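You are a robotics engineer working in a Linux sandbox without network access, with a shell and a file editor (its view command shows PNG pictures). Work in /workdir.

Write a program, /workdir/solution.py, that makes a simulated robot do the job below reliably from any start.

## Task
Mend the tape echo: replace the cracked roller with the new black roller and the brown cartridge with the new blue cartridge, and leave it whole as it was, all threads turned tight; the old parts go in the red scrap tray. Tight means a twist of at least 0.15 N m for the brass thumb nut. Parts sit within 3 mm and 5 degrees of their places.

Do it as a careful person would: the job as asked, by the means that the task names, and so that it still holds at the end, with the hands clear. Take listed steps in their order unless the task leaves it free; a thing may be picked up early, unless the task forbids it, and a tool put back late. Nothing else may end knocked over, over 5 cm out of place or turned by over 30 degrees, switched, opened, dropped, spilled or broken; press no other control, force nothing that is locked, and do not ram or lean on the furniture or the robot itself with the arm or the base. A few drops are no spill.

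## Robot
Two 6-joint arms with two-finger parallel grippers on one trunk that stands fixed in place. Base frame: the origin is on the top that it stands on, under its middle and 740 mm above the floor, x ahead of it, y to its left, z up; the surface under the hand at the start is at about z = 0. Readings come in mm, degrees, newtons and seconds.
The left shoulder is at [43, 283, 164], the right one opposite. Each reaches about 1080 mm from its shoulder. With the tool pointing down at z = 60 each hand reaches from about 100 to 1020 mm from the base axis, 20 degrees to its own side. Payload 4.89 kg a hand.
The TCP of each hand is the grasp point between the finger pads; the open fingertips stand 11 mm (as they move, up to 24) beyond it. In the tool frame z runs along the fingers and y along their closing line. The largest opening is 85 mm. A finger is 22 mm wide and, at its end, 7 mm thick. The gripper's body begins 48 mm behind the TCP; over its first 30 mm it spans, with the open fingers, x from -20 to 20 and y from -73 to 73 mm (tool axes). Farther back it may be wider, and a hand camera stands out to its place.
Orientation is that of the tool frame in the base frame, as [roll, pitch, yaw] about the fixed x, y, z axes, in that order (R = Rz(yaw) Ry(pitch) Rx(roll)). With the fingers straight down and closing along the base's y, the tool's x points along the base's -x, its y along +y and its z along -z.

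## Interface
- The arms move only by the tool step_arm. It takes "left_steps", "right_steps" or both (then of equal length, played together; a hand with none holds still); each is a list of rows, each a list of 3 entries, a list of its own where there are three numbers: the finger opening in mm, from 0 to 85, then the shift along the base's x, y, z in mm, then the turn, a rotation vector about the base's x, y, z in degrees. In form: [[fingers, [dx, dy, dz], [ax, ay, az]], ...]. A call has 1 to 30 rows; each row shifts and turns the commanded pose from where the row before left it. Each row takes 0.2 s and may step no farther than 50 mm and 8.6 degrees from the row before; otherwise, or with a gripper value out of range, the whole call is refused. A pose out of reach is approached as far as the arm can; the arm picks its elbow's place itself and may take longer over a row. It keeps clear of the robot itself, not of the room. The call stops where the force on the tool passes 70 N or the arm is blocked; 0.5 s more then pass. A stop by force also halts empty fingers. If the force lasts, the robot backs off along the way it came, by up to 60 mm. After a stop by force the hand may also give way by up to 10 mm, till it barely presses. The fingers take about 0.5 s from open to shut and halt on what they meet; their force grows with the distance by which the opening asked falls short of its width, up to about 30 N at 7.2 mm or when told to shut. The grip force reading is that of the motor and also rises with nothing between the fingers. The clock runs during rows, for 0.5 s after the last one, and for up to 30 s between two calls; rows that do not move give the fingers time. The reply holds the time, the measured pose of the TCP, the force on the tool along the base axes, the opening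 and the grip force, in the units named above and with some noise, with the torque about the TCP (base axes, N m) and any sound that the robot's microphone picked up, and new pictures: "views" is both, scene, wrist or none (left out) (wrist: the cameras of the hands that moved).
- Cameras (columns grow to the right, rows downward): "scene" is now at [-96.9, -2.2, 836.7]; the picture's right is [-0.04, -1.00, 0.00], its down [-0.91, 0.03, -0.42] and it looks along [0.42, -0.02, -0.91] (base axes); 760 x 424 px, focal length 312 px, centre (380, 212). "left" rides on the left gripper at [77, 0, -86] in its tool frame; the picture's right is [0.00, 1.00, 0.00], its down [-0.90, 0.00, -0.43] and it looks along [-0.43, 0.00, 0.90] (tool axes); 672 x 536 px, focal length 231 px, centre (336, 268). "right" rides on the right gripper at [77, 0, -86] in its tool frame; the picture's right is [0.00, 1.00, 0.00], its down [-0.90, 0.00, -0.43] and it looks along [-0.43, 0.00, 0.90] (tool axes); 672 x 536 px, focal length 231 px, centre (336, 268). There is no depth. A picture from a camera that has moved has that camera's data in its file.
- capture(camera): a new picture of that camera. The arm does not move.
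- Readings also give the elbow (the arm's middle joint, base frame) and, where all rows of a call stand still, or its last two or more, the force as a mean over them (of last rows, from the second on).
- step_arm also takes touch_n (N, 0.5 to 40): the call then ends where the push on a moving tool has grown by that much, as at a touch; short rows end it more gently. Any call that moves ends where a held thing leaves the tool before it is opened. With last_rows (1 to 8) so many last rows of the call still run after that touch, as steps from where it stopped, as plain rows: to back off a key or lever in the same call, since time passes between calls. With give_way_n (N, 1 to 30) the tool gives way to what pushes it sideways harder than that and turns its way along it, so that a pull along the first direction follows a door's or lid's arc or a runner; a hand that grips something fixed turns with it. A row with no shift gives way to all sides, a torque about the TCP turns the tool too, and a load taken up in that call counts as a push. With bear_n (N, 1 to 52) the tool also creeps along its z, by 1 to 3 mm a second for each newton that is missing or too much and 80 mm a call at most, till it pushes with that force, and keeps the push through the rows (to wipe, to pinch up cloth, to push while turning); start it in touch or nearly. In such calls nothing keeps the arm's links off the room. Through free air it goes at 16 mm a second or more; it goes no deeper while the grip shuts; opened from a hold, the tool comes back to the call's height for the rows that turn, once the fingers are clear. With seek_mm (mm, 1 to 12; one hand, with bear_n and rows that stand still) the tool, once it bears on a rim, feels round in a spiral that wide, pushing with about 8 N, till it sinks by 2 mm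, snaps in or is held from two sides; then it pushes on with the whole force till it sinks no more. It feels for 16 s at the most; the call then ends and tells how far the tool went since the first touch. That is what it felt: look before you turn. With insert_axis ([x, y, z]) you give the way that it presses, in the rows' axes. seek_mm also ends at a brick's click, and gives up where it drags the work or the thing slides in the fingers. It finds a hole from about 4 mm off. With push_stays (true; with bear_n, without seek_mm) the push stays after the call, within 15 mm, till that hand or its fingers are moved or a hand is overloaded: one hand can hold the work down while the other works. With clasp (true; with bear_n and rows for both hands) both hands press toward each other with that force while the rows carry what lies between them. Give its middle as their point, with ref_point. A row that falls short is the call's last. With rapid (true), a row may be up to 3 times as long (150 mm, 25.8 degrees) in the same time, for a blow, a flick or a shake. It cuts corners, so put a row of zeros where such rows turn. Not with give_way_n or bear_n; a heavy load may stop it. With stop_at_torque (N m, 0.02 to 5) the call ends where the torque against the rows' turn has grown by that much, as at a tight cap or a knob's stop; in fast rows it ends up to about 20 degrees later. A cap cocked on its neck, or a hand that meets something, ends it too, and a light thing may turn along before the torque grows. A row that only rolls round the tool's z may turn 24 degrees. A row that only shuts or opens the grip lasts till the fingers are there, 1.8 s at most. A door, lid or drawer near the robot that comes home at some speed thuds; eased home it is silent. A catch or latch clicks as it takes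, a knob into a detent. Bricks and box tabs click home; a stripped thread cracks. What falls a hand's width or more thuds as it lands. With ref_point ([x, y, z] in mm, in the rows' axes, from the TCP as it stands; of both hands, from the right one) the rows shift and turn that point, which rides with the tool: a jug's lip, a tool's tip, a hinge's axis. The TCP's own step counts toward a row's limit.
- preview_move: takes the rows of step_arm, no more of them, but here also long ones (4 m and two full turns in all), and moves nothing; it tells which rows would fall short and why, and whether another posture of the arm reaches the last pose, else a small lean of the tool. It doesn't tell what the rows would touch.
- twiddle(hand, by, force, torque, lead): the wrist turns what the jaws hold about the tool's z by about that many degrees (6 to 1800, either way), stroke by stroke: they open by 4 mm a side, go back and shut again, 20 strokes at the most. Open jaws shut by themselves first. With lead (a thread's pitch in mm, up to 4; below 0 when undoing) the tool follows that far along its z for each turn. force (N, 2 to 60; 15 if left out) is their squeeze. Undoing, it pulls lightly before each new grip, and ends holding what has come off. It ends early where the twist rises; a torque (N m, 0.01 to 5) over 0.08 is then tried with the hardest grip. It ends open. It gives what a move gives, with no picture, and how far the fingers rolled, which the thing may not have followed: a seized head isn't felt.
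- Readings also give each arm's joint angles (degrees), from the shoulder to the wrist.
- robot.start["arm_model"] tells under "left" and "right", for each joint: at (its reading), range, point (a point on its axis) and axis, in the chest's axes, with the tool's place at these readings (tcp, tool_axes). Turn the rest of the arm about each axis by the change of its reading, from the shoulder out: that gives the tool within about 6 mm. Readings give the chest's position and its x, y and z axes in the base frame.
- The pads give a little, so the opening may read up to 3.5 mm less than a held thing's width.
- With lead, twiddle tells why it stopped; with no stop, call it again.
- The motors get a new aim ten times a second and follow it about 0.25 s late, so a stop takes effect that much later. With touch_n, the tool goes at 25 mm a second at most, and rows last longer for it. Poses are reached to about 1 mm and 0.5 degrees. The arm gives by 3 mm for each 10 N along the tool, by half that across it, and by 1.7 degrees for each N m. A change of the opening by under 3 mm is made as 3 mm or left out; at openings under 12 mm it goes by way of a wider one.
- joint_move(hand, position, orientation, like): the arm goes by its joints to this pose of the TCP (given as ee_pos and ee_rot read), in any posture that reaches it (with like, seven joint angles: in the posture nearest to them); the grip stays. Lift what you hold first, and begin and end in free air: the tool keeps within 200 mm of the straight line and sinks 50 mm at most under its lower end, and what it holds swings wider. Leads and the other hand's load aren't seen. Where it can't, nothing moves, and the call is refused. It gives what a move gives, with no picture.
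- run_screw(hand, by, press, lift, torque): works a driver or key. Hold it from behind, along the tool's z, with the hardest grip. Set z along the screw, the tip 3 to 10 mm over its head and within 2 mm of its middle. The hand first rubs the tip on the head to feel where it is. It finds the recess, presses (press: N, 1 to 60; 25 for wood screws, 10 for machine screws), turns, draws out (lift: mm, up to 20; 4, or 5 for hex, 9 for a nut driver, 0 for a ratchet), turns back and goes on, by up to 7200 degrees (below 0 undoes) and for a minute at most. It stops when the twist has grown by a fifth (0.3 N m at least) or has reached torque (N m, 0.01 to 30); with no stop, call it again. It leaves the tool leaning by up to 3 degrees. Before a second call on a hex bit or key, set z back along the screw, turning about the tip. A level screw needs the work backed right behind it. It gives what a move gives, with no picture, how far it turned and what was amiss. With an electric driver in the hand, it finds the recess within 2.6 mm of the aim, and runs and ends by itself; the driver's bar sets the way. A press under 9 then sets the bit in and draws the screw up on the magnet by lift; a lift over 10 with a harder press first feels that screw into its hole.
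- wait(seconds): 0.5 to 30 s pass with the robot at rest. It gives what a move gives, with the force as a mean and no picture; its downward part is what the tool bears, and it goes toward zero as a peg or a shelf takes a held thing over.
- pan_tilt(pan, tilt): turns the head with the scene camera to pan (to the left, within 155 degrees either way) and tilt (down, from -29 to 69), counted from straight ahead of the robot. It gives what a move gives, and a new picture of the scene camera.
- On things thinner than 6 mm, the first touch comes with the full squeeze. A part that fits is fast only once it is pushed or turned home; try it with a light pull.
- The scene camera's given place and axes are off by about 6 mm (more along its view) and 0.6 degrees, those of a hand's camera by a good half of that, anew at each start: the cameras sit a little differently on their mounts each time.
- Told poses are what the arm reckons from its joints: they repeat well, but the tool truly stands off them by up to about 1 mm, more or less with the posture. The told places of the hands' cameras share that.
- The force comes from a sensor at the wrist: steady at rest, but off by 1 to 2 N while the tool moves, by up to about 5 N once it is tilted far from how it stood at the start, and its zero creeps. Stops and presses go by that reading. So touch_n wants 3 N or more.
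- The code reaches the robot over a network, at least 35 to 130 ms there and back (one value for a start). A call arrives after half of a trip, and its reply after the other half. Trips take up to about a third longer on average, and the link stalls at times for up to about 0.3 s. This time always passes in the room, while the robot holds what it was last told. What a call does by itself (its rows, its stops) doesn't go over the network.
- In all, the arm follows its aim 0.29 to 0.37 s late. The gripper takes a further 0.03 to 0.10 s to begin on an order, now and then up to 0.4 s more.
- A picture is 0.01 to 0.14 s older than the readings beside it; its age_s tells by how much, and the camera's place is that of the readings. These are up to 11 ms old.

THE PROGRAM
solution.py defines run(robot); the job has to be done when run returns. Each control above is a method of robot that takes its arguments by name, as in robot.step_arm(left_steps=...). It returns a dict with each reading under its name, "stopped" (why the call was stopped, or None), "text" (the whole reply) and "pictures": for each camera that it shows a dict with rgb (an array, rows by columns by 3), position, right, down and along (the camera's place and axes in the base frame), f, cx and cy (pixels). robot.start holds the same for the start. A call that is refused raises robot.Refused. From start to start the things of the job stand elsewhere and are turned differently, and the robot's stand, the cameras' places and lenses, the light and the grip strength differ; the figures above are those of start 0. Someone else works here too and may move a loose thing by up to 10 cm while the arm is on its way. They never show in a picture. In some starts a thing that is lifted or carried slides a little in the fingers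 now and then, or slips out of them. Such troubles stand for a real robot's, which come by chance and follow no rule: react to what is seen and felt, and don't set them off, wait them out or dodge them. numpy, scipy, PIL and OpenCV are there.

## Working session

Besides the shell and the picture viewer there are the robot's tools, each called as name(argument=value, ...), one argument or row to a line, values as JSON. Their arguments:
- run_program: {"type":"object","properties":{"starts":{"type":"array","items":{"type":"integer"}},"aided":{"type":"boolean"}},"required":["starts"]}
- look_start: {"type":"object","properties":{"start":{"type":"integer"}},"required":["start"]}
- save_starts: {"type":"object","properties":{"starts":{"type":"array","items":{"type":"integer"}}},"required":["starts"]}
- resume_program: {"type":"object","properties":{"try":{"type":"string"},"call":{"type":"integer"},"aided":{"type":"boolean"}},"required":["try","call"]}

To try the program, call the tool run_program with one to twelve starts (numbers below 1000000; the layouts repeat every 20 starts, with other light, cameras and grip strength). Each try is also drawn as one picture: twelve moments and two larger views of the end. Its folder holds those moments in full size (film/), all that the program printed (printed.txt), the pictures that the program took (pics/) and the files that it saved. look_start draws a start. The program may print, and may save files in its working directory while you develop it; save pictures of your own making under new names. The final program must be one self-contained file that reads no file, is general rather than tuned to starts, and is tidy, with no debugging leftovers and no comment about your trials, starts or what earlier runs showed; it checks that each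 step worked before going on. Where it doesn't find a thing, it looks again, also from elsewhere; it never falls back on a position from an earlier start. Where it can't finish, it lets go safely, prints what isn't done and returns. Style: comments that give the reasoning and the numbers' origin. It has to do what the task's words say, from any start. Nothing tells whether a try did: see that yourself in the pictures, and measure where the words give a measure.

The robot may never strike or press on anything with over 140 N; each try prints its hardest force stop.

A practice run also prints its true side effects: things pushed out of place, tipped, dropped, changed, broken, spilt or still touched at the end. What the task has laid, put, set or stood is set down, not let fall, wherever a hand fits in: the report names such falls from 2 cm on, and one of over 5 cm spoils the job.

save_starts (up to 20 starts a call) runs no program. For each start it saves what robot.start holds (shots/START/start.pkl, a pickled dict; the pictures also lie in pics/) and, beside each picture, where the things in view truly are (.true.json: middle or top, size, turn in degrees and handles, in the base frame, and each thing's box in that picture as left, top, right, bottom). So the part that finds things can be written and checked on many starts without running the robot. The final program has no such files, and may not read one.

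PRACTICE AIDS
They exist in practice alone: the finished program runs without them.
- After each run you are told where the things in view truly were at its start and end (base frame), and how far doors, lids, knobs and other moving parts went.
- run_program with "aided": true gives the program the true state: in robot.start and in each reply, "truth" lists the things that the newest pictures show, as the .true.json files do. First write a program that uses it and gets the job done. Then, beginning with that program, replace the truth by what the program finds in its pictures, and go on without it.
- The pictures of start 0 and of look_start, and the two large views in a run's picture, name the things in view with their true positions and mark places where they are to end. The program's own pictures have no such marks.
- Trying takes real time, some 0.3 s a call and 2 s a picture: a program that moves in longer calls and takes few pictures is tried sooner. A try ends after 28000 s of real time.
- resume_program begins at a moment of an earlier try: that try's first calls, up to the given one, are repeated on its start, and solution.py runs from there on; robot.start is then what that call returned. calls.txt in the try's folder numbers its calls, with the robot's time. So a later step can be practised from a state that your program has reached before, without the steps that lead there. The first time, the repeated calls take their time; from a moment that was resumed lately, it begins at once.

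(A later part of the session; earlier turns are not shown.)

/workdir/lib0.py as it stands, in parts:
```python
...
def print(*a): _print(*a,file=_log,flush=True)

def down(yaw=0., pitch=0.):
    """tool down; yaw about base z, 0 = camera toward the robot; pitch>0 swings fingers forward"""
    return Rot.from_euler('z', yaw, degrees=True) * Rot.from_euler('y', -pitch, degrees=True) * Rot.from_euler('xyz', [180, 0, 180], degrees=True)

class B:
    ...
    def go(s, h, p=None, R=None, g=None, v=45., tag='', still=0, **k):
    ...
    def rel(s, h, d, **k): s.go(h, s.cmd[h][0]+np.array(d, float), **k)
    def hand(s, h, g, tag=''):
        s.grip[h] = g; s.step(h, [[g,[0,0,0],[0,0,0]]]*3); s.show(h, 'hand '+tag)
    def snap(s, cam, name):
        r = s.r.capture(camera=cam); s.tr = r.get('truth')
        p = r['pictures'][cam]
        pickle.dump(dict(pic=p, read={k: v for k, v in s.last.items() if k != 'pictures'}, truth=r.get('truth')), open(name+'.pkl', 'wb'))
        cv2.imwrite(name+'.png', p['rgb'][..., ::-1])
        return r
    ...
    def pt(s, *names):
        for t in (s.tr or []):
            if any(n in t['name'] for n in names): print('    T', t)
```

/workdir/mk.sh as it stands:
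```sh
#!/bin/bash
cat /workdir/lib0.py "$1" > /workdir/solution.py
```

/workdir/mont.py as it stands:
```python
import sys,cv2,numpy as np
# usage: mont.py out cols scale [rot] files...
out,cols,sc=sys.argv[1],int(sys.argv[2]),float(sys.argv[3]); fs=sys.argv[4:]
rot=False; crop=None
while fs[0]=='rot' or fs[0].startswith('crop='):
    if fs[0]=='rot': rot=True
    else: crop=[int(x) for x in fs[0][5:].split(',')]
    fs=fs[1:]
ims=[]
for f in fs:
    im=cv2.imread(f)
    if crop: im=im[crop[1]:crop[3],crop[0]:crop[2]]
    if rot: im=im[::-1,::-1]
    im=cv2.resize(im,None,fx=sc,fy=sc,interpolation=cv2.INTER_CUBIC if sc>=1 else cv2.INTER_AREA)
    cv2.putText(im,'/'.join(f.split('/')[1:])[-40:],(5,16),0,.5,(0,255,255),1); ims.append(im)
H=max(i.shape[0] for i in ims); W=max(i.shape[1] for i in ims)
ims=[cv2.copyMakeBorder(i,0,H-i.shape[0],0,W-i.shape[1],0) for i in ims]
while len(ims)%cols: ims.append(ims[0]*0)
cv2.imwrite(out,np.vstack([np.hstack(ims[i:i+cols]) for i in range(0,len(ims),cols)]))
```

```bash
cd /workdir; R=$(ls -d runs/* | tail -1); echo $R; cat $R/log.txt; tail -4 $R/calls.txt
```

```text
runs/007_start0
w left t 492.3 [286.0, 15.3, 143.1] [-179.7, -0.2, 174.2] F [0.3, -1.5, 0.3] T [0.18, 0.03, 0.02] w 22.0 30.0 stop None
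go  left t 493.6 [285.9, 15.3, 145.6] [-179.8, -0.2, 174.2] F [0.4, -1.0, -1.8] T [0.18, 0.06, -0.01] w 22.0 29.7 stop None
    T {'name': 'cream head cover', 'centre': [286.0, 15.0, 110.0], 'size': [200.0, 100.0, 54.0], 'yaw': -96.0, 'tilt': 0, 'foot_top_z': [83.0, 137.0]}
go  left t 495.0 [285.9, 15.2, 148.6] [-179.8, -0.2, 174.2] F [0.0, -0.8, -2.0] T [0.15, 0.01, -0.01] w 22.0 30.3 stop None
    T {'name': 'cream head cover', 'centre': [286.0, 15.0, 113.0], 'size': [200.0, 100.0, 54.0], 'yaw': -96.0, 'tilt': 0, 'foot_top_z': [86.0, 140.0]}
go  left t 496.4 [285.9, 15.1, 151.2] [-179.8, -0.2, 174.2] F [0.5, -1.0, -2.3] T [0.16, 0.09, 0.0] w 22.0 29.9 stop None
    T {'name': 'cream head cover', 'centre': [286.0, 15.0, 115.0], 'size': [200.0, 100.0, 54.0], 'yaw': -96.0, 'tilt': 0, 'foot_top_z': [88.0, 142.0]}
go  left t 497.9 [285.8, 15.4, 155.1] [-179.8, -0.2, 174.2] F [0.4, -1.3, -2.0] T [0.22, 0.07, 0.01] w 22.0 29.6 stop None
    T {'name': 'cream head cover', 'centre': [286.0, 15.0, 119.0], 'size': [200.0, 100.0, 54.0], 'yaw': -96.0, 'tilt': 0, 'foot_top_z': [92.0, 146.0]}
go  left t 499.3 [285.7, 15.1, 157.6] [-179.8, -0.2, 174.2] F [0.4, -1.0, -2.3] T [0.16, 0.06, -0.01] w 22.0 29.8 stop None
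    T {'name': 'cream head cover', 'centre': [286.0, 15.0, 121.0], 'size': [200.0, 100.0, 54.0], 'yaw': -96.0, 'tilt': 0, 'foot_top_z': [94.0, 149.0]}
go  left t 500.7 [286.7, 15.3, 160.6] [-179.8, -0.2, 174.2] F [0.3, -1.1, -1.8] T [0.2, 0.05, 0.0] w 21.6 29.8 stop None
    T {'name': 'cream head cover', 'centre': [287.0, 15.0, 124.0], 'size': [200.0, 100.0, 54.0], 'yaw': -101.0, 'tilt': 0, 'foot_top_z': [97.0, 152.0]}
go  left t 502.4 [286.9, 15.5, 166.4] [-179.8, -0.2, 174.2] F [0.2, -1.1, -1.9] T [0.19, 0.05, -0.01] w 21.6 29.9 stop None
    T {'name': 'cream head cover', 'centre': [287.0, 15.0, 130.0], 'size': [200.0, 100.0, 54.0], 'yaw': -101.0, 'tilt': 0, 'foot_top_z': [103.0, 157.0]}
go  left t 504.0 [286.6, 15.4, 172.6] [-179.8, -0.2, 174.2] F [0.5, -1.0, -1.9] T [0.18, 0.08, -0.01] w 21.6 29.7 stop None
    T {'name': 'cream head cover', 'centre': [287.0, 15.0, 137.0], 'size': [200.0, 100.0, 54.0], 'yaw': -101.0, 'tilt': 0, 'foot_top_z': [109.0, 164.0]}
go  left t 505.7 [286.4, 15.6, 178.9] [-179.8, -0.2, 174.2] F [0.3, -1.1, -1.9] T [0.18, 0.04, 0.01] w 21.6 29.8 stop None
    T {'name': 'cream head cover', 'centre': [287.0, 15.0, 143.0], 'size': [200.0, 100.0, 54.0], 'yaw': -101.0, 'tilt': 0, 'foot_top_z': [116.0, 170.0]}
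go  left t 507.3 [286.5, 15.6, 184.6] [-179.8, -0.2, 174.2] F [0.7, -1.2, -1.9] T [0.2, 0.14, -0.01] w 21.6 30.0 stop None
    T {'name': 'cream head cover', 'centre': [287.0, 15.0, 148.0], 'size': [200.0, 100.0, 54.0], 'yaw': -101.0, 'tilt': 0, 'foot_top_z': [121.0, 176.0]}
go  left t 509.1 [286.4, 15.5, 190.9] [-179.8, -0.2, 174.2] F [0.0, -1.3, -2.0] T [0.21, 0.02, -0.01] w 21.6 29.7 stop None
    T {'name': 'cream head cover', 'centre': [287.0, 15.0, 155.0], 'size': [200.0, 100.0, 54.0], 'yaw': -101.0, 'tilt': 0, 'foot_top_z': [128.0, 182.0]}
go  left t 510.7 [286.3, 15.6, 196.4] [-179.8, -0.2, 174.2] F [0.3, -0.7, -1.7] T [0.14, 0.05, 0.0] w 21.6 29.5 stop None
    T {'name': 'cream head cover', 'centre': [287.0, 15.0, 160.0], 'size': [200.0, 100.0, 54.0], 'yaw': -101.0, 'tilt': 0, 'foot_top_z': [133.0, 188.0]}
go  left t 512.3 [286.2, 15.5, 202.7] [-179.8, -0.2, 174.2] F [0.2, -1.2, -1.7] T [0.21, 0.06, -0.02] w 21.6 29.5 stop None
    T {'name': 'cream head cover', 'centre': [287.0, 15.0, 167.0], 'size': [200.0, 100.0, 54.0], 'yaw': -101.0, 'tilt': 0, 'foot_top_z': [139.0, 194.0]}
go  left t 514.0 [286.3, 15.5, 208.6] [-179.8, -0.2, 174.2] F [0.5, -1.2, -2.1] T [0.2, 0.09, 0.01] w 21.6 30.2 stop None
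    T {'name': 'cream head cover', 'centre': [287.0, 15.0, 172.0], 'size': [200.0, 100.0, 54.0], 'yaw': -101.0, 'tilt': 0, 'foot_top_z': [145.0, 200.0]}
99 512.3 s step_arm
100 512.4 s capture
101 514.0 s step_arm
102 514.1 s capture
```

```bash
cd /workdir; cat > e6.py <<'EOF'

def run(robot):
    b = B(robot)
    L='left'
    b.rel(L,[0,0,20],v=3); b.rel(L,[0,0,50],v=8); b.snap(L,'c0'); b.pt('cover')
    if b.last[L+'_width']<5: return
    b.go(L,[400,490,213],down(0),v=25); b.go(L,[330,520,213],down(0),v=25); b.go(L,[330,520,75],v=20); b.go(L,[330,520,55],v=2,touch_n=5); b.hand(L,45); b.rel(L,[0,0,50]); b.snap(L,'c1'); b.pt('cover')
    b.go(L,[330,520,220]); b.go(L,[300,15,220],down(-6)); b.snap(L,'i0'); b.pt('')
    b.go(L,[330,15,170],down(-6),g=85); b.snap(L,'i1')
    b.go(L,[320,-26,140],down(-6)); b.snap(L,'i2')
    b.go(L,[340,42,140],down(-6)); b.snap(L,'i3')
    b.go(L,[265,-21,150],down(-6)); b.snap(L,'i4')
    b.go(L,[265,-21,150],down(84)); b.snap(L,'i5')
    b.go(L,[265,-21,180],down(-6)); 
    b.go(L,[235,-18,150],down(-6,25)); b.snap(L,'i6'); b.pt('cap','roller')
    b.go(L,[265,-21,180],down(-6)); 
EOF
./mk.sh e6.py
```

```text
(no output)
```

resume_program(
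  try="006_start0",
  call=73,
  aided=true,
)

```text
start 0: the program ran to its end; ended at 495 s after 3 calls; force stops 0; side effects: none; picture: runs/008_start0/film.png
truly, at the start (base frame, mm): green tape echo middle [259.0, 18.0, 65.0], turned -96.0 degrees; new black roller middle [379.0, 260.0, 15.0], turned -101.0 degrees; blue cartridge middle [300.0, 354.0, 17.0], turned -74.0 degrees; cream head cover middle [287.0, 15.0, 107.0], turned -96.0 degrees; brass thumb nut middle [296.0, 99.0, 122.0], turned -96.0 degrees; brass thumb nut middle [277.0, -70.0, 122.0], turned -96.0 degrees; scrap tray top [314.0, -225.0, 4.0], turned -99.0 degrees; tape echo leaflet middle [580.0, 30.0, 133.0], turned -90.0 degrees; green t-shirt middle [566.0, -347.0, 34.0], its own corners (two of the hem, then the upper outer ends) [[497.0, -347.0, 2.0], [554.0, -347.0, 1.0], [594.0, -441.0, 1.0], [507.0, -265.0, 5.0]], the middle of its top edge [657.0, -353.0, 2.0], 21% lying open; red scrap tray middle [314.0, -225.0, 13.0], turned -99.0 degrees; napkin middle [582.0, 412.0, 18.0], its own corners [[606.0, 521.0, 1.0], [562.0, 439.0, 2.0], [546.0, 280.0, 1.0], [634.0, 389.0, 1.0]], 26% lying open; spares board middle [347.0, 288.0, 4.0], turned -97.0 degrees
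truly, at the end (base frame, mm): green tape echo middle [258.0, 18.0, 65.0], turned -96.0 degrees; new black roller middle [379.0, 260.0, 15.0], turned -101.0 degrees; blue cartridge middle [300.0, 354.0, 17.0], turned -74.0 degrees; cream head cover middle [286.0, 15.0, 107.0], turned -96.0 degrees; brass thumb nut middle [420.0, 150.0, 7.0], turned -112.0 degrees; brass thumb nut middle [421.0, 89.0, 7.0], turned -112.0 degrees; scrap tray top [314.0, -225.0, 4.0], turned -99.0 degrees; red scrap tray middle [314.0, -225.0, 13.0], turned -99.0 degrees; tape echo leaflet middle [580.0, 30.0, 133.0], turned -90.0 degrees; green t-shirt middle [566.0, -347.0, 34.0], its own corners (two of the hem, then the upper outer ends) [[497.0, -347.0, 2.0], [554.0, -347.0, 1.0], [594.0, -441.0, 1.0], [507.0, -265.0, 5.0]], the middle of its top edge [657.0, -353.0, 2.0], 21% lying open; spares board middle [347.0, 288.0, 4.0], turned -97.0 degrees
```

```bash
cd /workdir; R=$(ls -d runs/* | tail -1); echo $R; cat $R/log.txt | grep -v -e shirt -e napkin; tail -2 $R/calls.txt; python3 mont.py v/a.png 3 1 $R/i[1-6].png
```

```text
runs/008_start0
go  left t 493.3 [286.4, 15.6, 163.1] [-179.8, -0.2, 174.2] F [0.2, -1.2, -1.8] T [0.21, 0.04, -0.01] w 22.0 30.0 stop None
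go  left t 494.5 [286.3, 15.5, 189.8] [-179.7, -0.1, 174.2] F [0.3, -0.8, -0.2] T [0.14, 0.06, 0.0] w 0.0 22.3 stop stopped in row 4 (left hand): the held thing left the tool; the commanded pose is now the measured o
    T {'name': 'cream head cover', 'centre': [286.0, 15.0, 107.0], 'size': [200.0, 100.0, 54.0], 'yaw': -96.0, 'tilt': 0, 'foot_top_z': [80.0, 134.0]}
75 494.5 s step_arm
76 494.6 s capture
[ WARN:0@0.012] global loadsave.cpp:275 findDecoder imread_('runs/008_start0/i[1-6].png'): can't open/read file: check file path/integrity
Traceback (most recent call last):
  File "/workdir/mont.py", line 14, in <module>
    im=cv2.resize(im,None,fx=sc,fy=sc,interpolation=cv2.INTER_CUBIC if sc>=1 else cv2.INTER_AREA)
cv2.error: OpenCV(4.12.0) /io/opencv/modules/imgproc/src/resize.cpp:4208: error: (-215:Assertion failed) !ssize.empty() in function 'resize'
```

```bash
cd /workdir; python3 - <<'EOF'
s=open('e6.py').read()
s=s.replace("    if b.last[L+'_width']<5: return\n","""    for i in range(3):
        if b.last[L+'_width']>5: break
        print(b.last['text'])
        b.hand(L,45); b.go(L,[286,15,141.5],still=1); b.hand(L,0)
        b.rel(L,[0,0,20],v=3); b.rel(L,[0,0,50],v=8); b.snap(L,'c0'); b.pt('cover')
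    if b.last[L+'_width']<5: return
""")
open('e6.py','w').write(s)
EOF
./mk.sh e6.py
```

```text
(no output)
```

resume_program(
  try="006_start0",
  call=73,
  aided=true,
)

```text
start 0: the program ran to its end; ended at 528 s after 27 calls; force stops 0; side effects: none; picture: runs/009_start0/film.png
truly, at the start (base frame, mm): green tape echo middle [259.0, 18.0, 65.0], turned -96.0 degrees; new black roller middle [379.0, 260.0, 15.0], turned -101.0 degrees; blue cartridge middle [300.0, 354.0, 17.0], turned -74.0 degrees; cream head cover middle [287.0, 15.0, 107.0], turned -96.0 degrees; brass thumb nut middle [296.0, 99.0, 122.0], turned -96.0 degrees; brass thumb nut middle [277.0, -70.0, 122.0], turned -96.0 degrees; scrap tray top [314.0, -225.0, 4.0], turned -99.0 degrees; tape echo leaflet middle [580.0, 30.0, 133.0], turned -90.0 degrees; green t-shirt middle [566.0, -347.0, 34.0], its own corners (two of the hem, then the upper outer ends) [[497.0, -347.0, 2.0], [554.0, -347.0, 1.0], [594.0, -441.0, 1.0], [507.0, -265.0, 5.0]], the middle of its top edge [657.0, -353.0, 2.0], 21% lying open; red scrap tray middle [314.0, -225.0, 13.0], turned -99.0 degrees; napkin middle [582.0, 412.0, 18.0], its own corners [[606.0, 521.0, 1.0], [562.0, 439.0, 2.0], [546.0, 280.0, 1.0], [634.0, 389.0, 1.0]], 26% lying open; spares board middle [347.0, 288.0, 4.0], turned -97.0 degrees
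truly, at the end (base frame, mm): green tape echo middle [258.0, 18.0, 65.0], turned -96.0 degrees; new black roller middle [379.0, 260.0, 15.0], turned -101.0 degrees; blue cartridge middle [300.0, 354.0, 17.0], turned -74.0 degrees; cream head cover middle [331.0, 519.0, 27.0], turned -93.0 degrees; red roller cap middle [265.0, -21.0, 102.0], turned -96.0 degrees; brass thumb nut middle [420.0, 150.0, 7.0], turned -112.0 degrees; brass thumb nut middle [421.0, 89.0, 7.0], turned -112.0 degrees; cracked roller middle [265.0, -21.0, 90.0], turned -96.0 degrees; brown cartridge middle [289.0, 47.0, 90.0], turned -96.0 degrees; scrap tray top [314.0, -225.0, 4.0], turned -99.0 degrees; red scrap tray middle [314.0, -225.0, 13.0], turned -99.0 degrees; green t-shirt middle [566.0, -347.0, 34.0], its own corners (two of the hem, then the upper outer ends) [[497.0, -347.0, 2.0], [554.0, -347.0, 1.0], [594.0, -441.0, 1.0], [507.0, -265.0, 5.0]], the middle of its top edge [657.0, -353.0, 2.0], 21% lying open; tape echo leaflet middle [580.0, 30.0, 133.0], turned -90.0 degrees; spares board middle [347.0, 288.0, 4.0], turned -97.0 degrees
```

```bash
cd /workdir; R=$(ls -d runs/* | tail -1); echo $R; cat $R/log.txt | grep -v -e shirt -e napkin -e ^left_ -e ^right_ -e ^chest; tail -2 $R/calls.txt; python3 mont.py v/a.png 3 1 $R/i[1-6].png
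```

```text
runs/009_start0
go  left t 493.3 [286.4, 15.6, 163.1] [-179.8, -0.2, 174.2] F [0.2, -1.2, -1.8] T [0.21, 0.04, -0.01] w 22.0 30.0 stop None
go  left t 495.4 [286.3, 15.3, 212.8] [-179.8, -0.2, 174.2] F [0.7, -1.2, -2.2] T [0.2, 0.11, 0.01] w 22.0 29.8 stop None
    T {'name': 'cream head cover', 'centre': [286.0, 15.0, 177.0], 'size': [200.0, 100.0, 54.0], 'yaw': -96.0, 'tilt': 0, 'foot_top_z': [150.0, 204.0]}
go  left t 500.2 [400.4, 490.0, 212.8] [179.9, 0.0, 179.5] F [0.4, -1.4, -1.8] T [0.24, 0.06, 0.0] w 22.0 29.4 stop None
go  left t 501.7 [330.1, 518.4, 212.7] [179.9, 0.0, 179.6] F [0.8, -1.2, -1.7] T [0.22, 0.13, -0.02] w 22.0 29.6 stop None
go  left t 503.8 [330.0, 518.8, 74.9] [179.9, 0.1, 179.6] F [0.6, -1.4, -0.7] T [0.25, 0.09, 0.02] w 22.0 29.3 stop None
go  left t 506.2 [330.1, 519.6, 63.0] [180.0, 0.0, 179.5] F [0.4, -1.0, 0.3] T [0.11, 0.06, 0.01] w 22.0 30.5 stop stopped in row 9 (left hand): the force on the tool changed by as much as was asked; the commanded p
hand  left t 507.7 [330.1, 519.6, 62.9] [180.0, 0.0, 179.5] F [0.6, -1.2, 0.2] T [0.22, 0.09, 0.01] w 44.4 0.0 stop None
go  left t 508.8 [329.6, 519.2, 112.7] [179.9, 0.1, 179.5] F [0.4, -0.9, -0.7] T [0.19, 0.07, -0.02] w 44.8 0.0 stop None
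    T {'name': 'cream head cover', 'centre': [331.0, 519.0, 27.0], 'size': [200.0, 100.0, 54.0], 'yaw': -93.0, 'tilt': 0, 'foot_top_z': [0.0, 54.0]}
go  left t 510.2 [330.2, 519.0, 220.3] [179.9, 0.1, 179.6] F [0.8, -1.2, -0.6] T [0.21, 0.13, 0.01] w 44.8 0.0 stop None
go  left t 513.5 [299.9, 14.0, 219.9] [179.6, -0.1, 174.4] F [0.3, -0.8, -0.4] T [0.14, 0.07, 0.02] w 44.4 0.0 stop None
    T {'name': 'green tape echo', 'centre': [258.0, 18.0, 65.0], 'size': [270.0, 180.0, 130.0], 'yaw': -96.0, 'tilt': 0, 'foot_top_z': [0.0, 130.0]}
    T {'name': 'new black roller', 'centre': [379.0, 260.0, 15.0], 'size': [25.0, 24.0, 13.0], 'yaw': -101.0, 'tilt': 0, 'foot_top_z': [8.0, 21.0]}
    T {'name': 'blue cartridge', 'centre': [300.0, 354.0, 17.0], 'size': [50.0, 66.0, 20.0], 'yaw': -74.0, 'tilt': 11, 'foot_top_z': [0.0, 35.0]}
    T {'name': 'cream head cover', 'centre': [331.0, 519.0, 27.0], 'size': [200.0, 100.0, 54.0], 'yaw': -93.0, 'tilt': 0, 'foot_top_z': [0.0, 54.0]}
    T {'name': 'red roller cap', 'centre': [265.0, -21.0, 102.0], 'size': [16.0, 16.0, 11.0], 'yaw': -96.0, 'tilt': 0, 'foot_top_z': [97.0, 108.0]}
    T {'name': 'brass thumb nut', 'centre': [420.0, 150.0, 7.0], 'size': [26.0, 26.0, 13.0], 'yaw': -112.0, 'tilt': 0, 'foot_top_z': [0.0, 13.0]}
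    T {'name': 'brass thumb nut', 'centre': [421.0, 89.0, 7.0], 'size': [26.0, 26.0, 13.0], 'yaw': -112.0, 'tilt': 0, 'foot_top_z': [0.0, 13.0]}
    T {'name': 'cracked roller', 'centre': [265.0, -21.0, 90.0], 'size': [25.0, 24.0, 13.0], 'yaw': -96.0, 'tilt': 0, 'foot_top_z': [83.0, 96.0]}
    T {'name': 'brown cartridge', 'centre': [289.0, 47.0, 90.0], 'size': [50.0, 66.0, 20.0], 'yaw': -96.0, 'tilt': 0, 'foot_top_z': [80.0, 100.0]}
    T {'name': 'scrap tray', 'top': [314.0, -225.0, 4.0], 'size': [144.0, 114.0], 'yaw': -99.0}
    T {'name': 'tape echo leaflet', 'centre': [580.0, 30.0, 133.0], 'size': [420.0, 193.0, 265.0], 'yaw': -90.0, 'tilt': 0, 'foot_top_z': [0.0, 265.0]}
    T {'name': 'red scrap tray', 'centre': [314.0, -225.0, 13.0], 'size': [150.0, 120.0, 25.0], 'yaw': -99.0, 'tilt': 0, 'foot_top_z': [0.0, 25.0]}
    T {'name': 'spares board', 'centre': [347.0, 288.0, 4.0], 'size': [150.0, 100.0, 8.0], 'yaw': -97.0, 'tilt': 0, 'foot_top_z': [0.0, 8.0]}
go  left t 514.7 [330.6, 14.4, 170.5] [179.7, -0.1, 174.4] F [0.6, -1.0, 0.1] T [0.19, 0.07, 0.02] w 85.2 0.0 stop None
go  left t 515.9 [320.0, -27.0, 139.9] [179.6, 0.0, 174.4] F [0.6, -0.5, -0.3] T [0.1, 0.09, 0.01] w 85.2 0.0 stop None
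go  left t 517.1 [340.6, 41.3, 140.2] [180.0, 0.0, 174.4] F [0.5, -1.6, -0.5] T [0.26, 0.07, 0.0] w 85.2 0.0 stop None
go  left t 518.6 [265.2, -21.6, 149.7] [179.6, 0.1, 174.4] F [0.7, -1.0, -0.5] T [0.17, 0.1, 0.01] w 85.2 0.1 stop None
go  left t 521.8 [265.0, -21.8, 149.7] [-180.0, 0.1, -95.5] F [0.9, -0.8, -0.2] T [0.16, 0.12, 0.01] w 85.2 0.0 stop None
go  left t 525.1 [264.8, -21.4, 179.9] [179.8, 0.2, 174.1] F [1.1, -0.9, -0.4] T [0.18, 0.17, 0.01] w 85.2 0.1 stop None
go  left t 526.5 [235.5, -18.0, 150.2] [-179.7, 25.2, 174.4] F [0.8, -2.3, -0.8] T [0.31, 0.06, 0.18] w 85.2 0.1 stop None
    T {'name': 'new black roller', 'centre': [379.0, 260.0, 15.0], 'size': [25.0, 24.0, 13.0], 'yaw': -101.0, 'tilt': 0, 'foot_top_z': [8.0, 21.0]}
    T {'name': 'red roller cap', 'centre': [265.0, -21.0, 102.0], 'size': [16.0, 16.0, 11.0], 'yaw': -96.0, 'tilt': 0, 'foot_top_z': [97.0, 108.0]}
    T {'name': 'cracked roller', 'centre': [265.0, -21.0, 90.0], 'size': [25.0, 24.0, 13.0], 'yaw': -96.0, 'tilt': 0, 'foot_top_z': [83.0, 96.0]}
go  left t 528.2 [265.2, -21.8, 180.7] [179.9, -0.2, 174.1] F [0.2, -1.3, -0.4] T [0.23, 0.04, 0.0] w 85.2 0.2 stop None
99 526.6 s capture
100 528.2 s step_arm
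```

View /workdir/v/a.png

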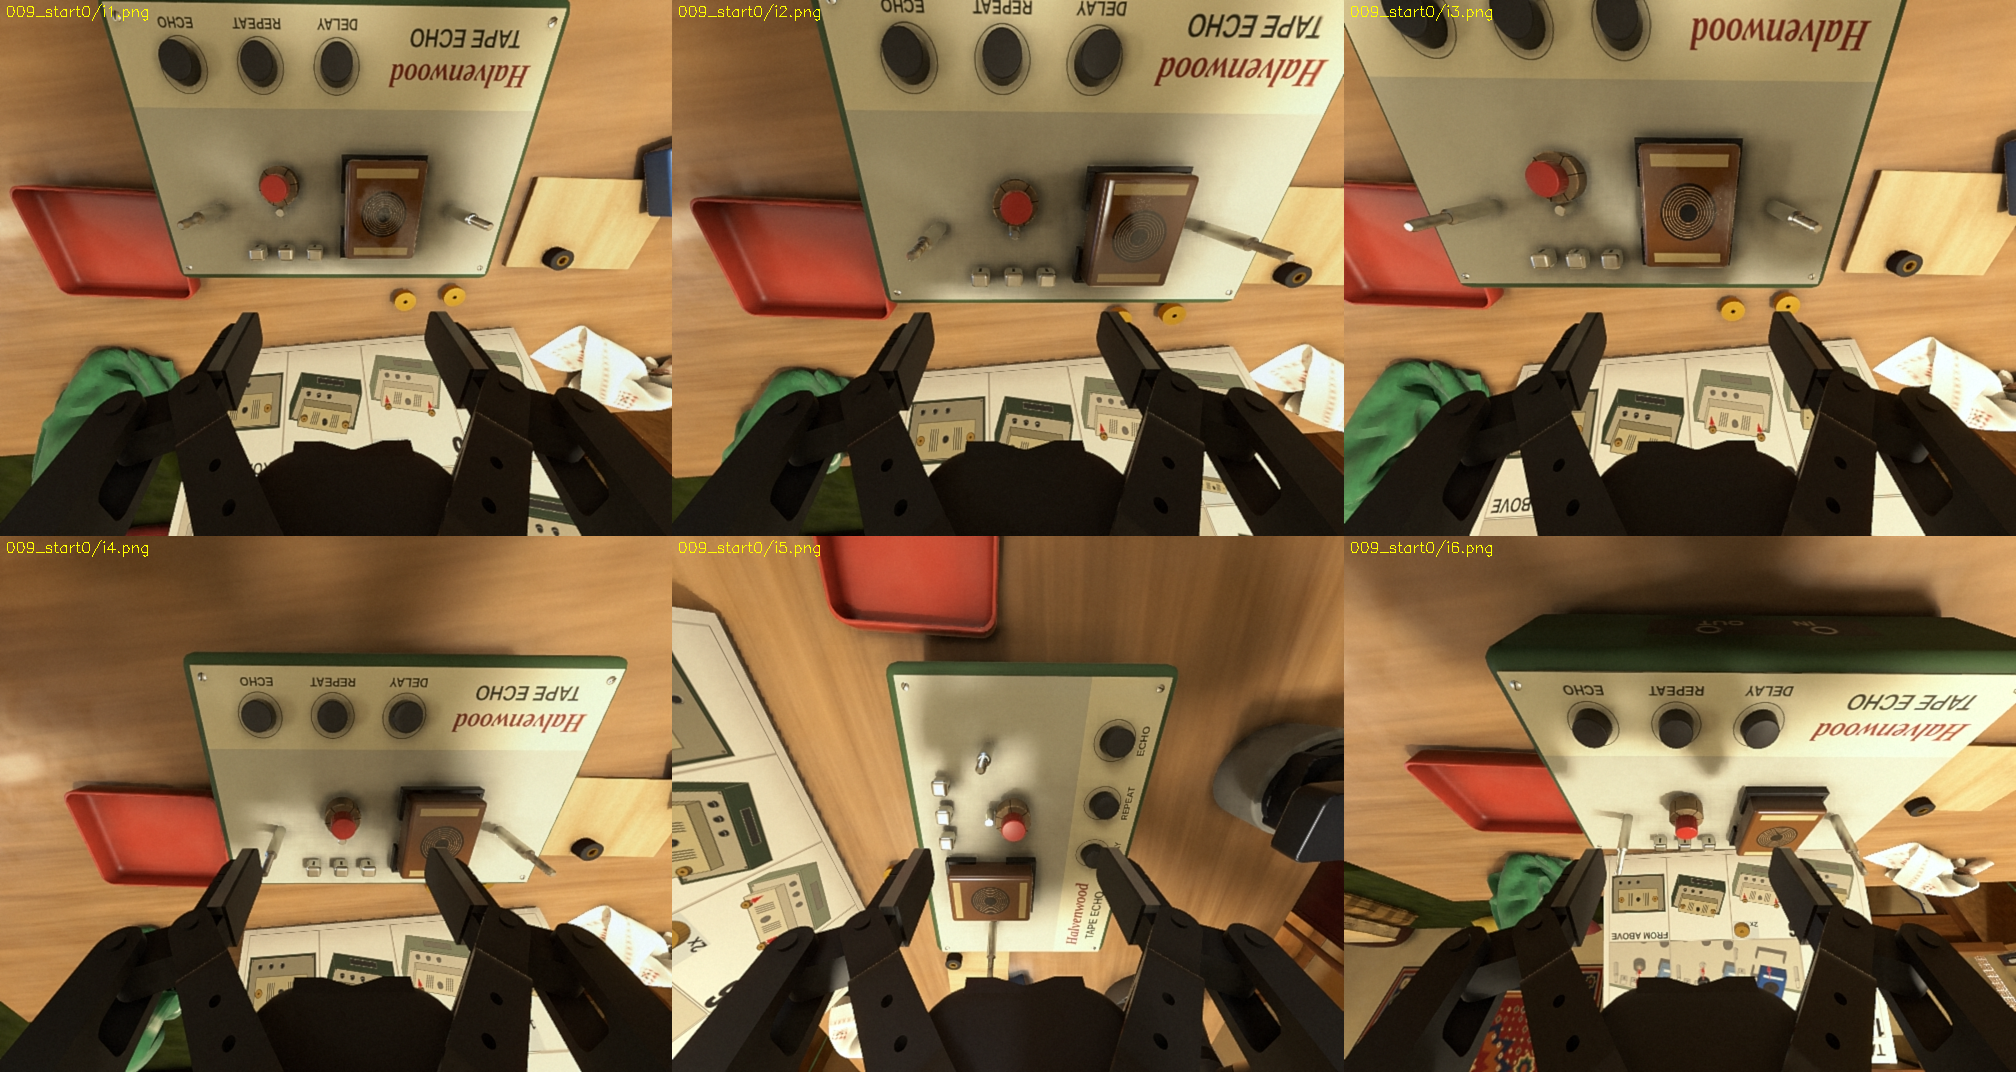

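```bash
cd /workdir; cat > e7.py <<'EOF'

def run(robot):
    b = B(robot)
    L='left'
    b.go(L,[265,-21,160],down(-6),g=34,still=2); b.go(L,[265,-21,122],v=10,still=1); b.snap(L,'k0'); b.hand(L,0); b.snap(L,'k1')
    for i in range(12):
        b.rel(L,[0,0,1.5],v=3,still=2)
    b.snap(L,'k2'); b.pt('cap','echo')
    b.go(L,[265,-21,150],v=10); b.snap(L,'k3'); b.pt('cap')
    b.go(L,[265,-21,175],v=10); b.snap(L,'k4'); b.pt('cap')
    if b.last[L+'_width']<5: return
    b.go(L,[420,20,175]); b.go(L,[420,20,35]); b.go(L,[420,20,20],v=2,touch_n=4); b.hand(L,34); b.rel(L,[0,0,25]); b.snap(L,'k5'); b.pt('cap')
    b.go(L,[420,20,175]); b.go(L,[265,-21,175],g=40); b.go(L,[265,-21,130]); b.snap(L,'r0'); b.go(L,[265,-21,108.5],v=10,still=1); b.hand(L,0); b.snap(L,'r1')
    for i in range(5):
        b.rel(L,[0,0,4],v=2,still=2)
    b.go(L,[265,-21,175],v=10); b.snap(L,'r2'); b.pt('cracked')
    b.go(L,[314,-255,175]); b.go(L,[314,-255,40]); b.go(L,[314,-255,20],v=2,touch_n=4); b.hand(L,38); b.rel(L,[0,0,40]); b.snap(L,'r3'); b.pt('cracked')
    b.go(L,[314,-255,175]); b.go(L,[289,47,175],g=64); b.go(L,[289,47,150]); b.snap(L,'b0'); b.go(L,[289,47,108],v=5,still=1,touch_n=5); b.snap(L,'b1'); b.hand(L,0); b.snap(L,'b2')
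    for i in range(5):
        b.rel(L,[0,0,4],v=2,still=2)
    b.go(L,[289,47,185],v=10); b.snap(L,'b3'); b.pt('brown')
    b.go(L,[314,-205,185]); b.go(L,[314,-205,45]); b.go(L,[314,-205,20],v=2,touch_n=4); b.hand(L,62); b.rel(L,[0,0,40]); b.snap(L,'b4'); b.pt('brown')
    b.go(L,[314,-205,185]); b.go(L,[330,15,160],down(-6),g=85); b.snap(L,'e1')
    b.go(L,[345,42,150],down(-6)); b.snap(L,'e2')
    b.go(L,[285,-21,150],down(-6)); b.snap(L,'e3')
    b.go(L,[265,-21,160],down(84));b.go(L,[265,-21,135],down(84)); b.snap(L,'e4')
    b.go(L,[265,-21,180]); b.go(L,[265,-21,180],down(-6)); b.go(L,[250,10,150],down(-6,25)); b.snap(L,'e5')
    b.go(L,[265,-21,180],down(-6)); 
EOF
./mk.sh e7.py
```

```text
(no output)
```

resume_program(
  try="009_start0",
  call=100,
  aided=true,
)

```text
start 0: the program ran to its end; ended at 630 s after 84 calls; force stops 0; side effects: none; picture: runs/010_start0/film.png
truly, at the start (base frame, mm): green tape echo middle [259.0, 18.0, 65.0], turned -96.0 degrees; new black roller middle [379.0, 260.0, 15.0], turned -101.0 degrees; blue cartridge middle [300.0, 354.0, 17.0], turned -74.0 degrees; cream head cover middle [287.0, 15.0, 107.0], turned -96.0 degrees; brass thumb nut middle [296.0, 99.0, 122.0], turned -96.0 degrees; brass thumb nut middle [277.0, -70.0, 122.0], turned -96.0 degrees; scrap tray top [314.0, -225.0, 4.0], turned -99.0 degrees; tape echo leaflet middle [580.0, 30.0, 133.0], turned -90.0 degrees; green t-shirt middle [566.0, -347.0, 34.0], its own corners (two of the hem, then the upper outer ends) [[497.0, -347.0, 2.0], [554.0, -347.0, 1.0], [594.0, -441.0, 1.0], [507.0, -265.0, 5.0]], the middle of its top edge [657.0, -353.0, 2.0], 21% lying open; red scrap tray middle [314.0, -225.0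, 13.0], turned -99.0 degrees; napkin middle [582.0, 412.0, 18.0], its own corners [[606.0, 521.0, 1.0], [562.0, 439.0, 2.0], [546.0, 280.0, 1.0], [634.0, 389.0, 1.0]], 26% lying open; spares board middle [347.0, 288.0, 4.0], turned -97.0 degrees
truly, at the end (base frame, mm): green tape echo middle [258.0, 18.0, 65.0], turned -96.0 degrees; new black roller middle [379.0, 260.0, 15.0], turned -101.0 degrees; blue cartridge middle [300.0, 354.0, 17.0], turned -74.0 degrees; cream head cover middle [331.0, 519.0, 27.0], turned -91.0 degrees; red roller cap middle [420.0, 19.0, 6.0], turned -96.0 degrees; brass thumb nut middle [420.0, 150.0, 7.0], turned -112.0 degrees; brass thumb nut middle [421.0, 89.0, 7.0], turned -112.0 degrees; cracked roller middle [314.0, -257.0, 11.0], turned -96.0 degrees; brown cartridge middle [314.0, -206.0, 14.0], turned -96.0 degrees; scrap tray top [314.0, -225.0, 4.0], turned -99.0 degrees; red scrap tray middle [314.0, -225.0, 13.0], turned -99.0 degrees; green t-shirt middle [566.0, -347.0, 34.0], its own corners (two of the hem, then the upper outer ends) [[497.0, -347.0, 2.0], [554.0, -347.0, 1.0], [594.0, -441.0, 1.0], [507.0, -265.0, 5.0]], the middle of its top edge [657.0, -353.0, 2.0], 21% lying open; tape echo leaflet middle [580.0, 30.0, 133.0], turned -90.0 degrees; spares board middle [347.0, 288.0, 4.0], turned -97.0 degrees
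```

```bash
cd /workdir; R=$(ls -d runs/* | tail -1); echo $R; cat $R/log.txt | grep -v -e shirt -e napkin -e ^left_ -e ^right_ -e ^chest -e leaflet | sed 's/ left t / /; s/ stop None//; s/ T \[[^]]*\]//; s/(left hand): the force.*//'; tail -2 $R/calls.txt
```

```text
runs/010_start0
go  529.4 [264.8, -21.4, 160.4] [179.9, 0.2, 174.2] F [0.2, -1.1, -0.3] w 34.0 0.1
go  531.1 [264.8, -21.3, 122.5] [179.9, 0.2, 174.2] F [0.5, -1.1, 0.5] w 34.0 0.0
hand  532.8 [265.1, -20.6, 122.7] [179.8, 0.2, 174.2] F [0.9, 1.4, 0.5] w 16.0 30.0
go  534.2 [265.1, -20.7, 122.7] [179.7, 0.1, 174.2] F [1.2, 2.2, -1.5] w 16.0 29.7
go  535.5 [265.1, -20.7, 122.7] [179.7, 0.1, 174.2] F [1.4, 2.0, -4.3] w 16.0 29.9
go  536.8 [265.1, -20.7, 122.7] [179.7, 0.1, 174.2] F [2.5, 0.7, -9.5] w 16.0 29.6
go  538.1 [265.1, -20.7, 122.7] [179.7, 0.1, 174.2] F [3.1, 0.1, -12.1] w 16.0 29.9
go  539.4 [265.2, -20.7, 129.8] [179.9, 0.2, 174.2] F [0.9, -1.1, -0.9] w 16.0 29.7
     >> ['heard: pop']
go  540.7 [264.9, -20.8, 130.7] [179.9, 0.2, 174.2] F [0.7, -1.2, -0.7] w 16.0 30.5
go  542.0 [265.1, -21.9, 132.6] [179.9, 0.2, 174.2] F [0.4, -1.1, -0.7] w 16.0 30.1
go  543.3 [265.0, -21.7, 133.8] [179.9, 0.2, 174.2] F [0.4, -1.4, -0.6] w 16.0 29.3
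go  544.6 [264.8, -21.6, 135.6] [179.9, 0.2, 174.2] F [0.3, -1.0, -0.7] w 16.0 29.8
go  546.0 [265.1, -21.6, 136.8] [179.9, 0.2, 174.2] F [0.7, -1.3, -0.6] w 16.0 30.1
go  547.3 [264.9, -21.6, 138.5] [179.9, 0.2, 174.2] F [0.6, -1.1, -0.8] w 16.0 30.1
go  548.6 [264.7, -21.7, 139.8] [179.9, 0.2, 174.2] F [0.8, -1.1, -0.8] w 16.0 29.9
    T {'name': 'green tape echo', 'centre': [258.0, 18.0, 65.0], 'size': [270.0, 180.0, 130.0], 'yaw': -96.0, 'tilt': 0, 'foot_top_z': [0.0, 130.0]}
    T {'name': 'red roller cap', 'centre': [265.0, -22.0, 119.0], 'size': [16.0, 16.0, 11.0], 'yaw': -96.0, 'tilt': 0, 'foot_top_z': [114.0, 125.0]}
go  549.7 [264.9, -21.7, 150.3] [179.9, 0.2, 174.2] F [0.8, -1.3, -1.1] w 16.0 29.6
    T {'name': 'red roller cap', 'centre': [265.0, -22.0, 130.0], 'size': [16.0, 16.0, 11.0], 'yaw': -96.0, 'tilt': 0, 'foot_top_z': [124.0, 135.0]}
go  551.2 [264.9, -21.4, 175.2] [179.9, 0.2, 174.2] F [0.9, -1.0, -0.9] w 16.0 29.5
    T {'name': 'red roller cap', 'centre': [265.0, -22.0, 155.0], 'size': [16.0, 16.0, 11.0], 'yaw': -96.0, 'tilt': 0, 'foot_top_z': [149.0, 160.0]}
go  553.1 [420.7, 19.8, 175.2] [179.9, -0.2, 174.1] F [0.5, -1.2, -0.6] w 16.0 29.9
go  554.6 [420.2, 19.3, 34.6] [179.9, -0.2, 174.1] F [0.7, -0.9, -0.3] w 16.0 30.0
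go  556.6 [420.2, 19.4, 25.9] [179.9, -0.3, 174.1] F [1.3, -0.9, 0.2] w 16.0 29.7 stop stopped in row 7 
hand  558.1 [420.2, 19.4, 25.9] [179.9, -0.3, 174.1] F [0.9, -0.9, 0.2] w 34.0 0.1
go  559.0 [420.4, 19.6, 51.6] [179.9, -0.2, 174.1] F [0.7, -1.4, -0.5] w 34.0 0.0
    T {'name': 'red roller cap', 'centre': [420.0, 19.0, 6.0], 'size': [16.0, 16.0, 11.0], 'yaw': -96.0, 'tilt': 0, 'foot_top_z': [0.0, 11.0]}
go  560.5 [420.1, 20.4, 175.9] [-180.0, -0.2, 174.1] F [0.7, -1.3, -0.9] w 34.0 0.0
go  562.0 [264.6, -20.6, 174.9] [179.9, 0.0, 174.2] F [1.0, -1.3, -0.2] w 40.0 0.1
go  562.9 [265.1, -20.9, 130.2] [179.9, -0.3, 174.2] F [0.5, -0.9, -0.2] w 40.0 0.0
go  564.5 [265.0, -20.8, 108.7] [179.9, -0.2, 174.1] F [1.0, -1.1, -0.1] w 40.0 0.1
hand  566.0 [265.0, -20.8, 108.7] [179.9, -0.2, 174.1] F [0.8, -1.1, 0.4] w 24.8 30.1
go  567.7 [264.6, -20.9, 112.8] [180.0, -0.2, 174.1] F [0.4, -0.6, -0.9] w 24.8 29.3
go  569.2 [264.8, -20.8, 116.8] [180.0, -0.2, 174.1] F [0.5, -1.1, -1.2] w 24.8 29.8
go  570.7 [264.7, -21.0, 120.9] [179.9, -0.2, 174.1] F [0.8, -1.3, -1.2] w 24.8 30.4
go  572.2 [264.7, -20.8, 124.6] [180.0, -0.2, 174.1] F [0.5, -1.3, -1.3] w 24.8 29.7
go  573.9 [264.8, -21.1, 128.6] [180.0, -0.2, 174.1] F [0.7, -1.3, -0.9] w 24.8 29.2
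go  575.6 [264.7, -20.6, 175.3] [179.9, -0.2, 174.1] F [0.8, -1.2, -0.5] w 24.8 30.0
    T {'name': 'cracked roller', 'centre': [265.0, -21.0, 156.0], 'size': [25.0, 24.0, 13.0], 'yaw': -96.0, 'tilt': 1, 'foot_top_z': [149.0, 163.0]}
go  577.6 [314.4, -254.9, 175.0] [179.9, -0.2, 174.1] F [0.9, -0.7, -0.4] w 24.8 30.2
go  579.1 [314.4, -254.9, 39.9] [180.0, -0.2, 174.1] F [0.3, -0.7, -0.3] w 24.8 30.1
go  581.7 [314.1, -254.4, 30.0] [179.9, -0.2, 174.1] F [0.5, -1.1, 0.7] w 24.8 29.7 stop stopped in row 9 
hand  583.2 [314.1, -254.4, 30.0] [179.9, -0.2, 174.2] F [0.7, -1.2, 0.2] w 38.0 0.1
go  584.1 [314.1, -254.8, 69.7] [180.0, -0.2, 174.1] F [0.6, -1.1, -0.6] w 38.0 0.1
    T {'name': 'cracked roller', 'centre': [314.0, -255.0, 11.0], 'size': [25.0, 24.0, 13.0], 'yaw': -96.0, 'tilt': 0, 'foot_top_z': [4.0, 17.0]}
go  585.5 [314.2, -255.1, 174.8] [180.0, -0.2, 174.2] F [0.8, -0.9, -0.6] w 38.0 0.0
go  588.5 [289.8, 45.3, 174.8] [179.9, -0.2, 174.2] F [0.6, -0.7, -0.3] w 64.0 0.0
go  590.2 [289.5, 46.3, 150.3] [180.0, -0.2, 174.2] F [1.1, -0.8, 0.3] w 64.0 0.1
go  593.0 [288.7, 46.5, 107.5] [180.0, -0.2, 174.2] F [0.7, -1.2, 0.1] w 64.0 0.2
hand  594.6 [288.7, 46.6, 107.8] [-180.0, -0.2, 174.1] F [1.3, -1.2, 0.1] w 50.0 29.7
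go  596.3 [288.6, 46.5, 110.8] [179.9, -0.2, 174.1] F [1.2, -1.1, -0.8] w 50.0 29.9
go  597.8 [289.2, 46.6, 115.4] [179.9, -0.2, 174.1] F [0.5, -1.1, -1.2] w 50.0 29.8
go  599.3 [289.3, 46.8, 119.3] [179.9, -0.2, 174.1] F [0.6, -0.9, -1.1] w 50.0 29.7
go  600.8 [289.3, 46.9, 123.0] [179.9, -0.2, 174.1] F [0.8, -0.9, -1.3] w 50.0 29.8
go  602.3 [289.2, 46.7, 127.1] [179.9, -0.2, 174.1] F [0.7, -1.0, -1.1] w 50.0 28.7
go  604.2 [289.0, 46.7, 185.0] [179.9, -0.2, 174.1] F [0.6, -1.3, -1.0] w 50.0 29.4
    T {'name': 'brown cartridge', 'centre': [290.0, 46.0, 167.0], 'size': [50.0, 66.0, 20.0], 'yaw': -96.0, 'tilt': 0, 'foot_top_z': [157.0, 177.0]}
go  606.2 [313.9, -205.6, 184.6] [179.9, -0.2, 174.1] F [0.6, -0.7, -0.7] w 50.0 29.4
go  607.7 [314.0, -205.6, 44.6] [-180.0, -0.2, 174.1] F [1.0, -1.2, -0.1] w 50.0 29.5
go  610.1 [313.8, -205.5, 32.2] [-180.0, -0.3, 174.1] F [1.0, -0.9, 0.5] w 50.0 29.4 stop stopped in row 9 
hand  611.6 [313.8, -205.5, 32.1] [-180.0, -0.3, 174.1] F [0.8, -0.9, 0.2] w 62.0 0.0
go  612.5 [314.0, -205.6, 72.0] [-180.0, -0.2, 174.1] F [1.0, -1.0, -0.7] w 62.0 0.1
    T {'name': 'brown cartridge', 'centre': [314.0, -206.0, 14.0], 'size': [50.0, 66.0, 20.0], 'yaw': -96.0, 'tilt': 0, 'foot_top_z': [4.0, 24.0]}
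go  613.9 [315.1, -204.7, 185.6] [-180.0, -0.2, 174.1] F [1.2, -1.4, -0.6] w 62.0 0.1
go  615.8 [330.1, 15.2, 159.6] [179.9, 0.2, 174.1] F [0.7, -1.2, -0.1] w 84.8 0.0
go  616.8 [345.7, 42.5, 149.4] [179.9, 0.1, 174.0] F [0.9, -1.2, 0.0] w 84.8 0.1
go  618.0 [284.8, -20.6, 149.5] [179.6, 0.3, 174.1] F [1.0, -1.1, -0.1] w 84.8 0.1
go  621.3 [264.9, -21.0, 159.6] [179.9, 0.3, -95.9] F [1.0, -1.0, -0.2] w 84.8 0.1
go  622.2 [265.4, -21.1, 134.7] [179.8, 0.3, -96.1] F [1.2, -1.4, 0.1] w 84.8 0.0
go  623.4 [265.6, -21.2, 179.2] [179.9, 0.3, -96.1] F [0.9, -0.9, -0.5] w 84.8 0.2
go  626.5 [265.4, -21.2, 179.5] [179.9, 0.3, 173.8] F [1.2, -1.0, -0.4] w 84.8 0.1
go  628.0 [249.4, 10.3, 149.5] [-180.0, 25.1, 173.8] F [1.2, -3.0, -0.8] w 84.8 0.0
go  629.7 [264.6, -20.6, 179.5] [180.0, 0.2, 173.8] F [0.9, -1.0, -0.3] w 84.8 0.0
183 628.1 s capture
184 629.7 s step_arm
```

```bash
cd /workdir; R=runs/010_start0; python3 mont.py v/a.png 4 2.4 crop=240,170,440,370 $R/k1.png $R/k3.png $R/k5.png $R/r0.png $R/r2.png $R/b1.png $R/b3.png $R/e3.png; python3 mont.py v/b.png 2 1.5 crop=60,0,640,400 $R/e1.png $R/e2.png $R/e4.png $R/e5.png
```

```text
(no output)
```

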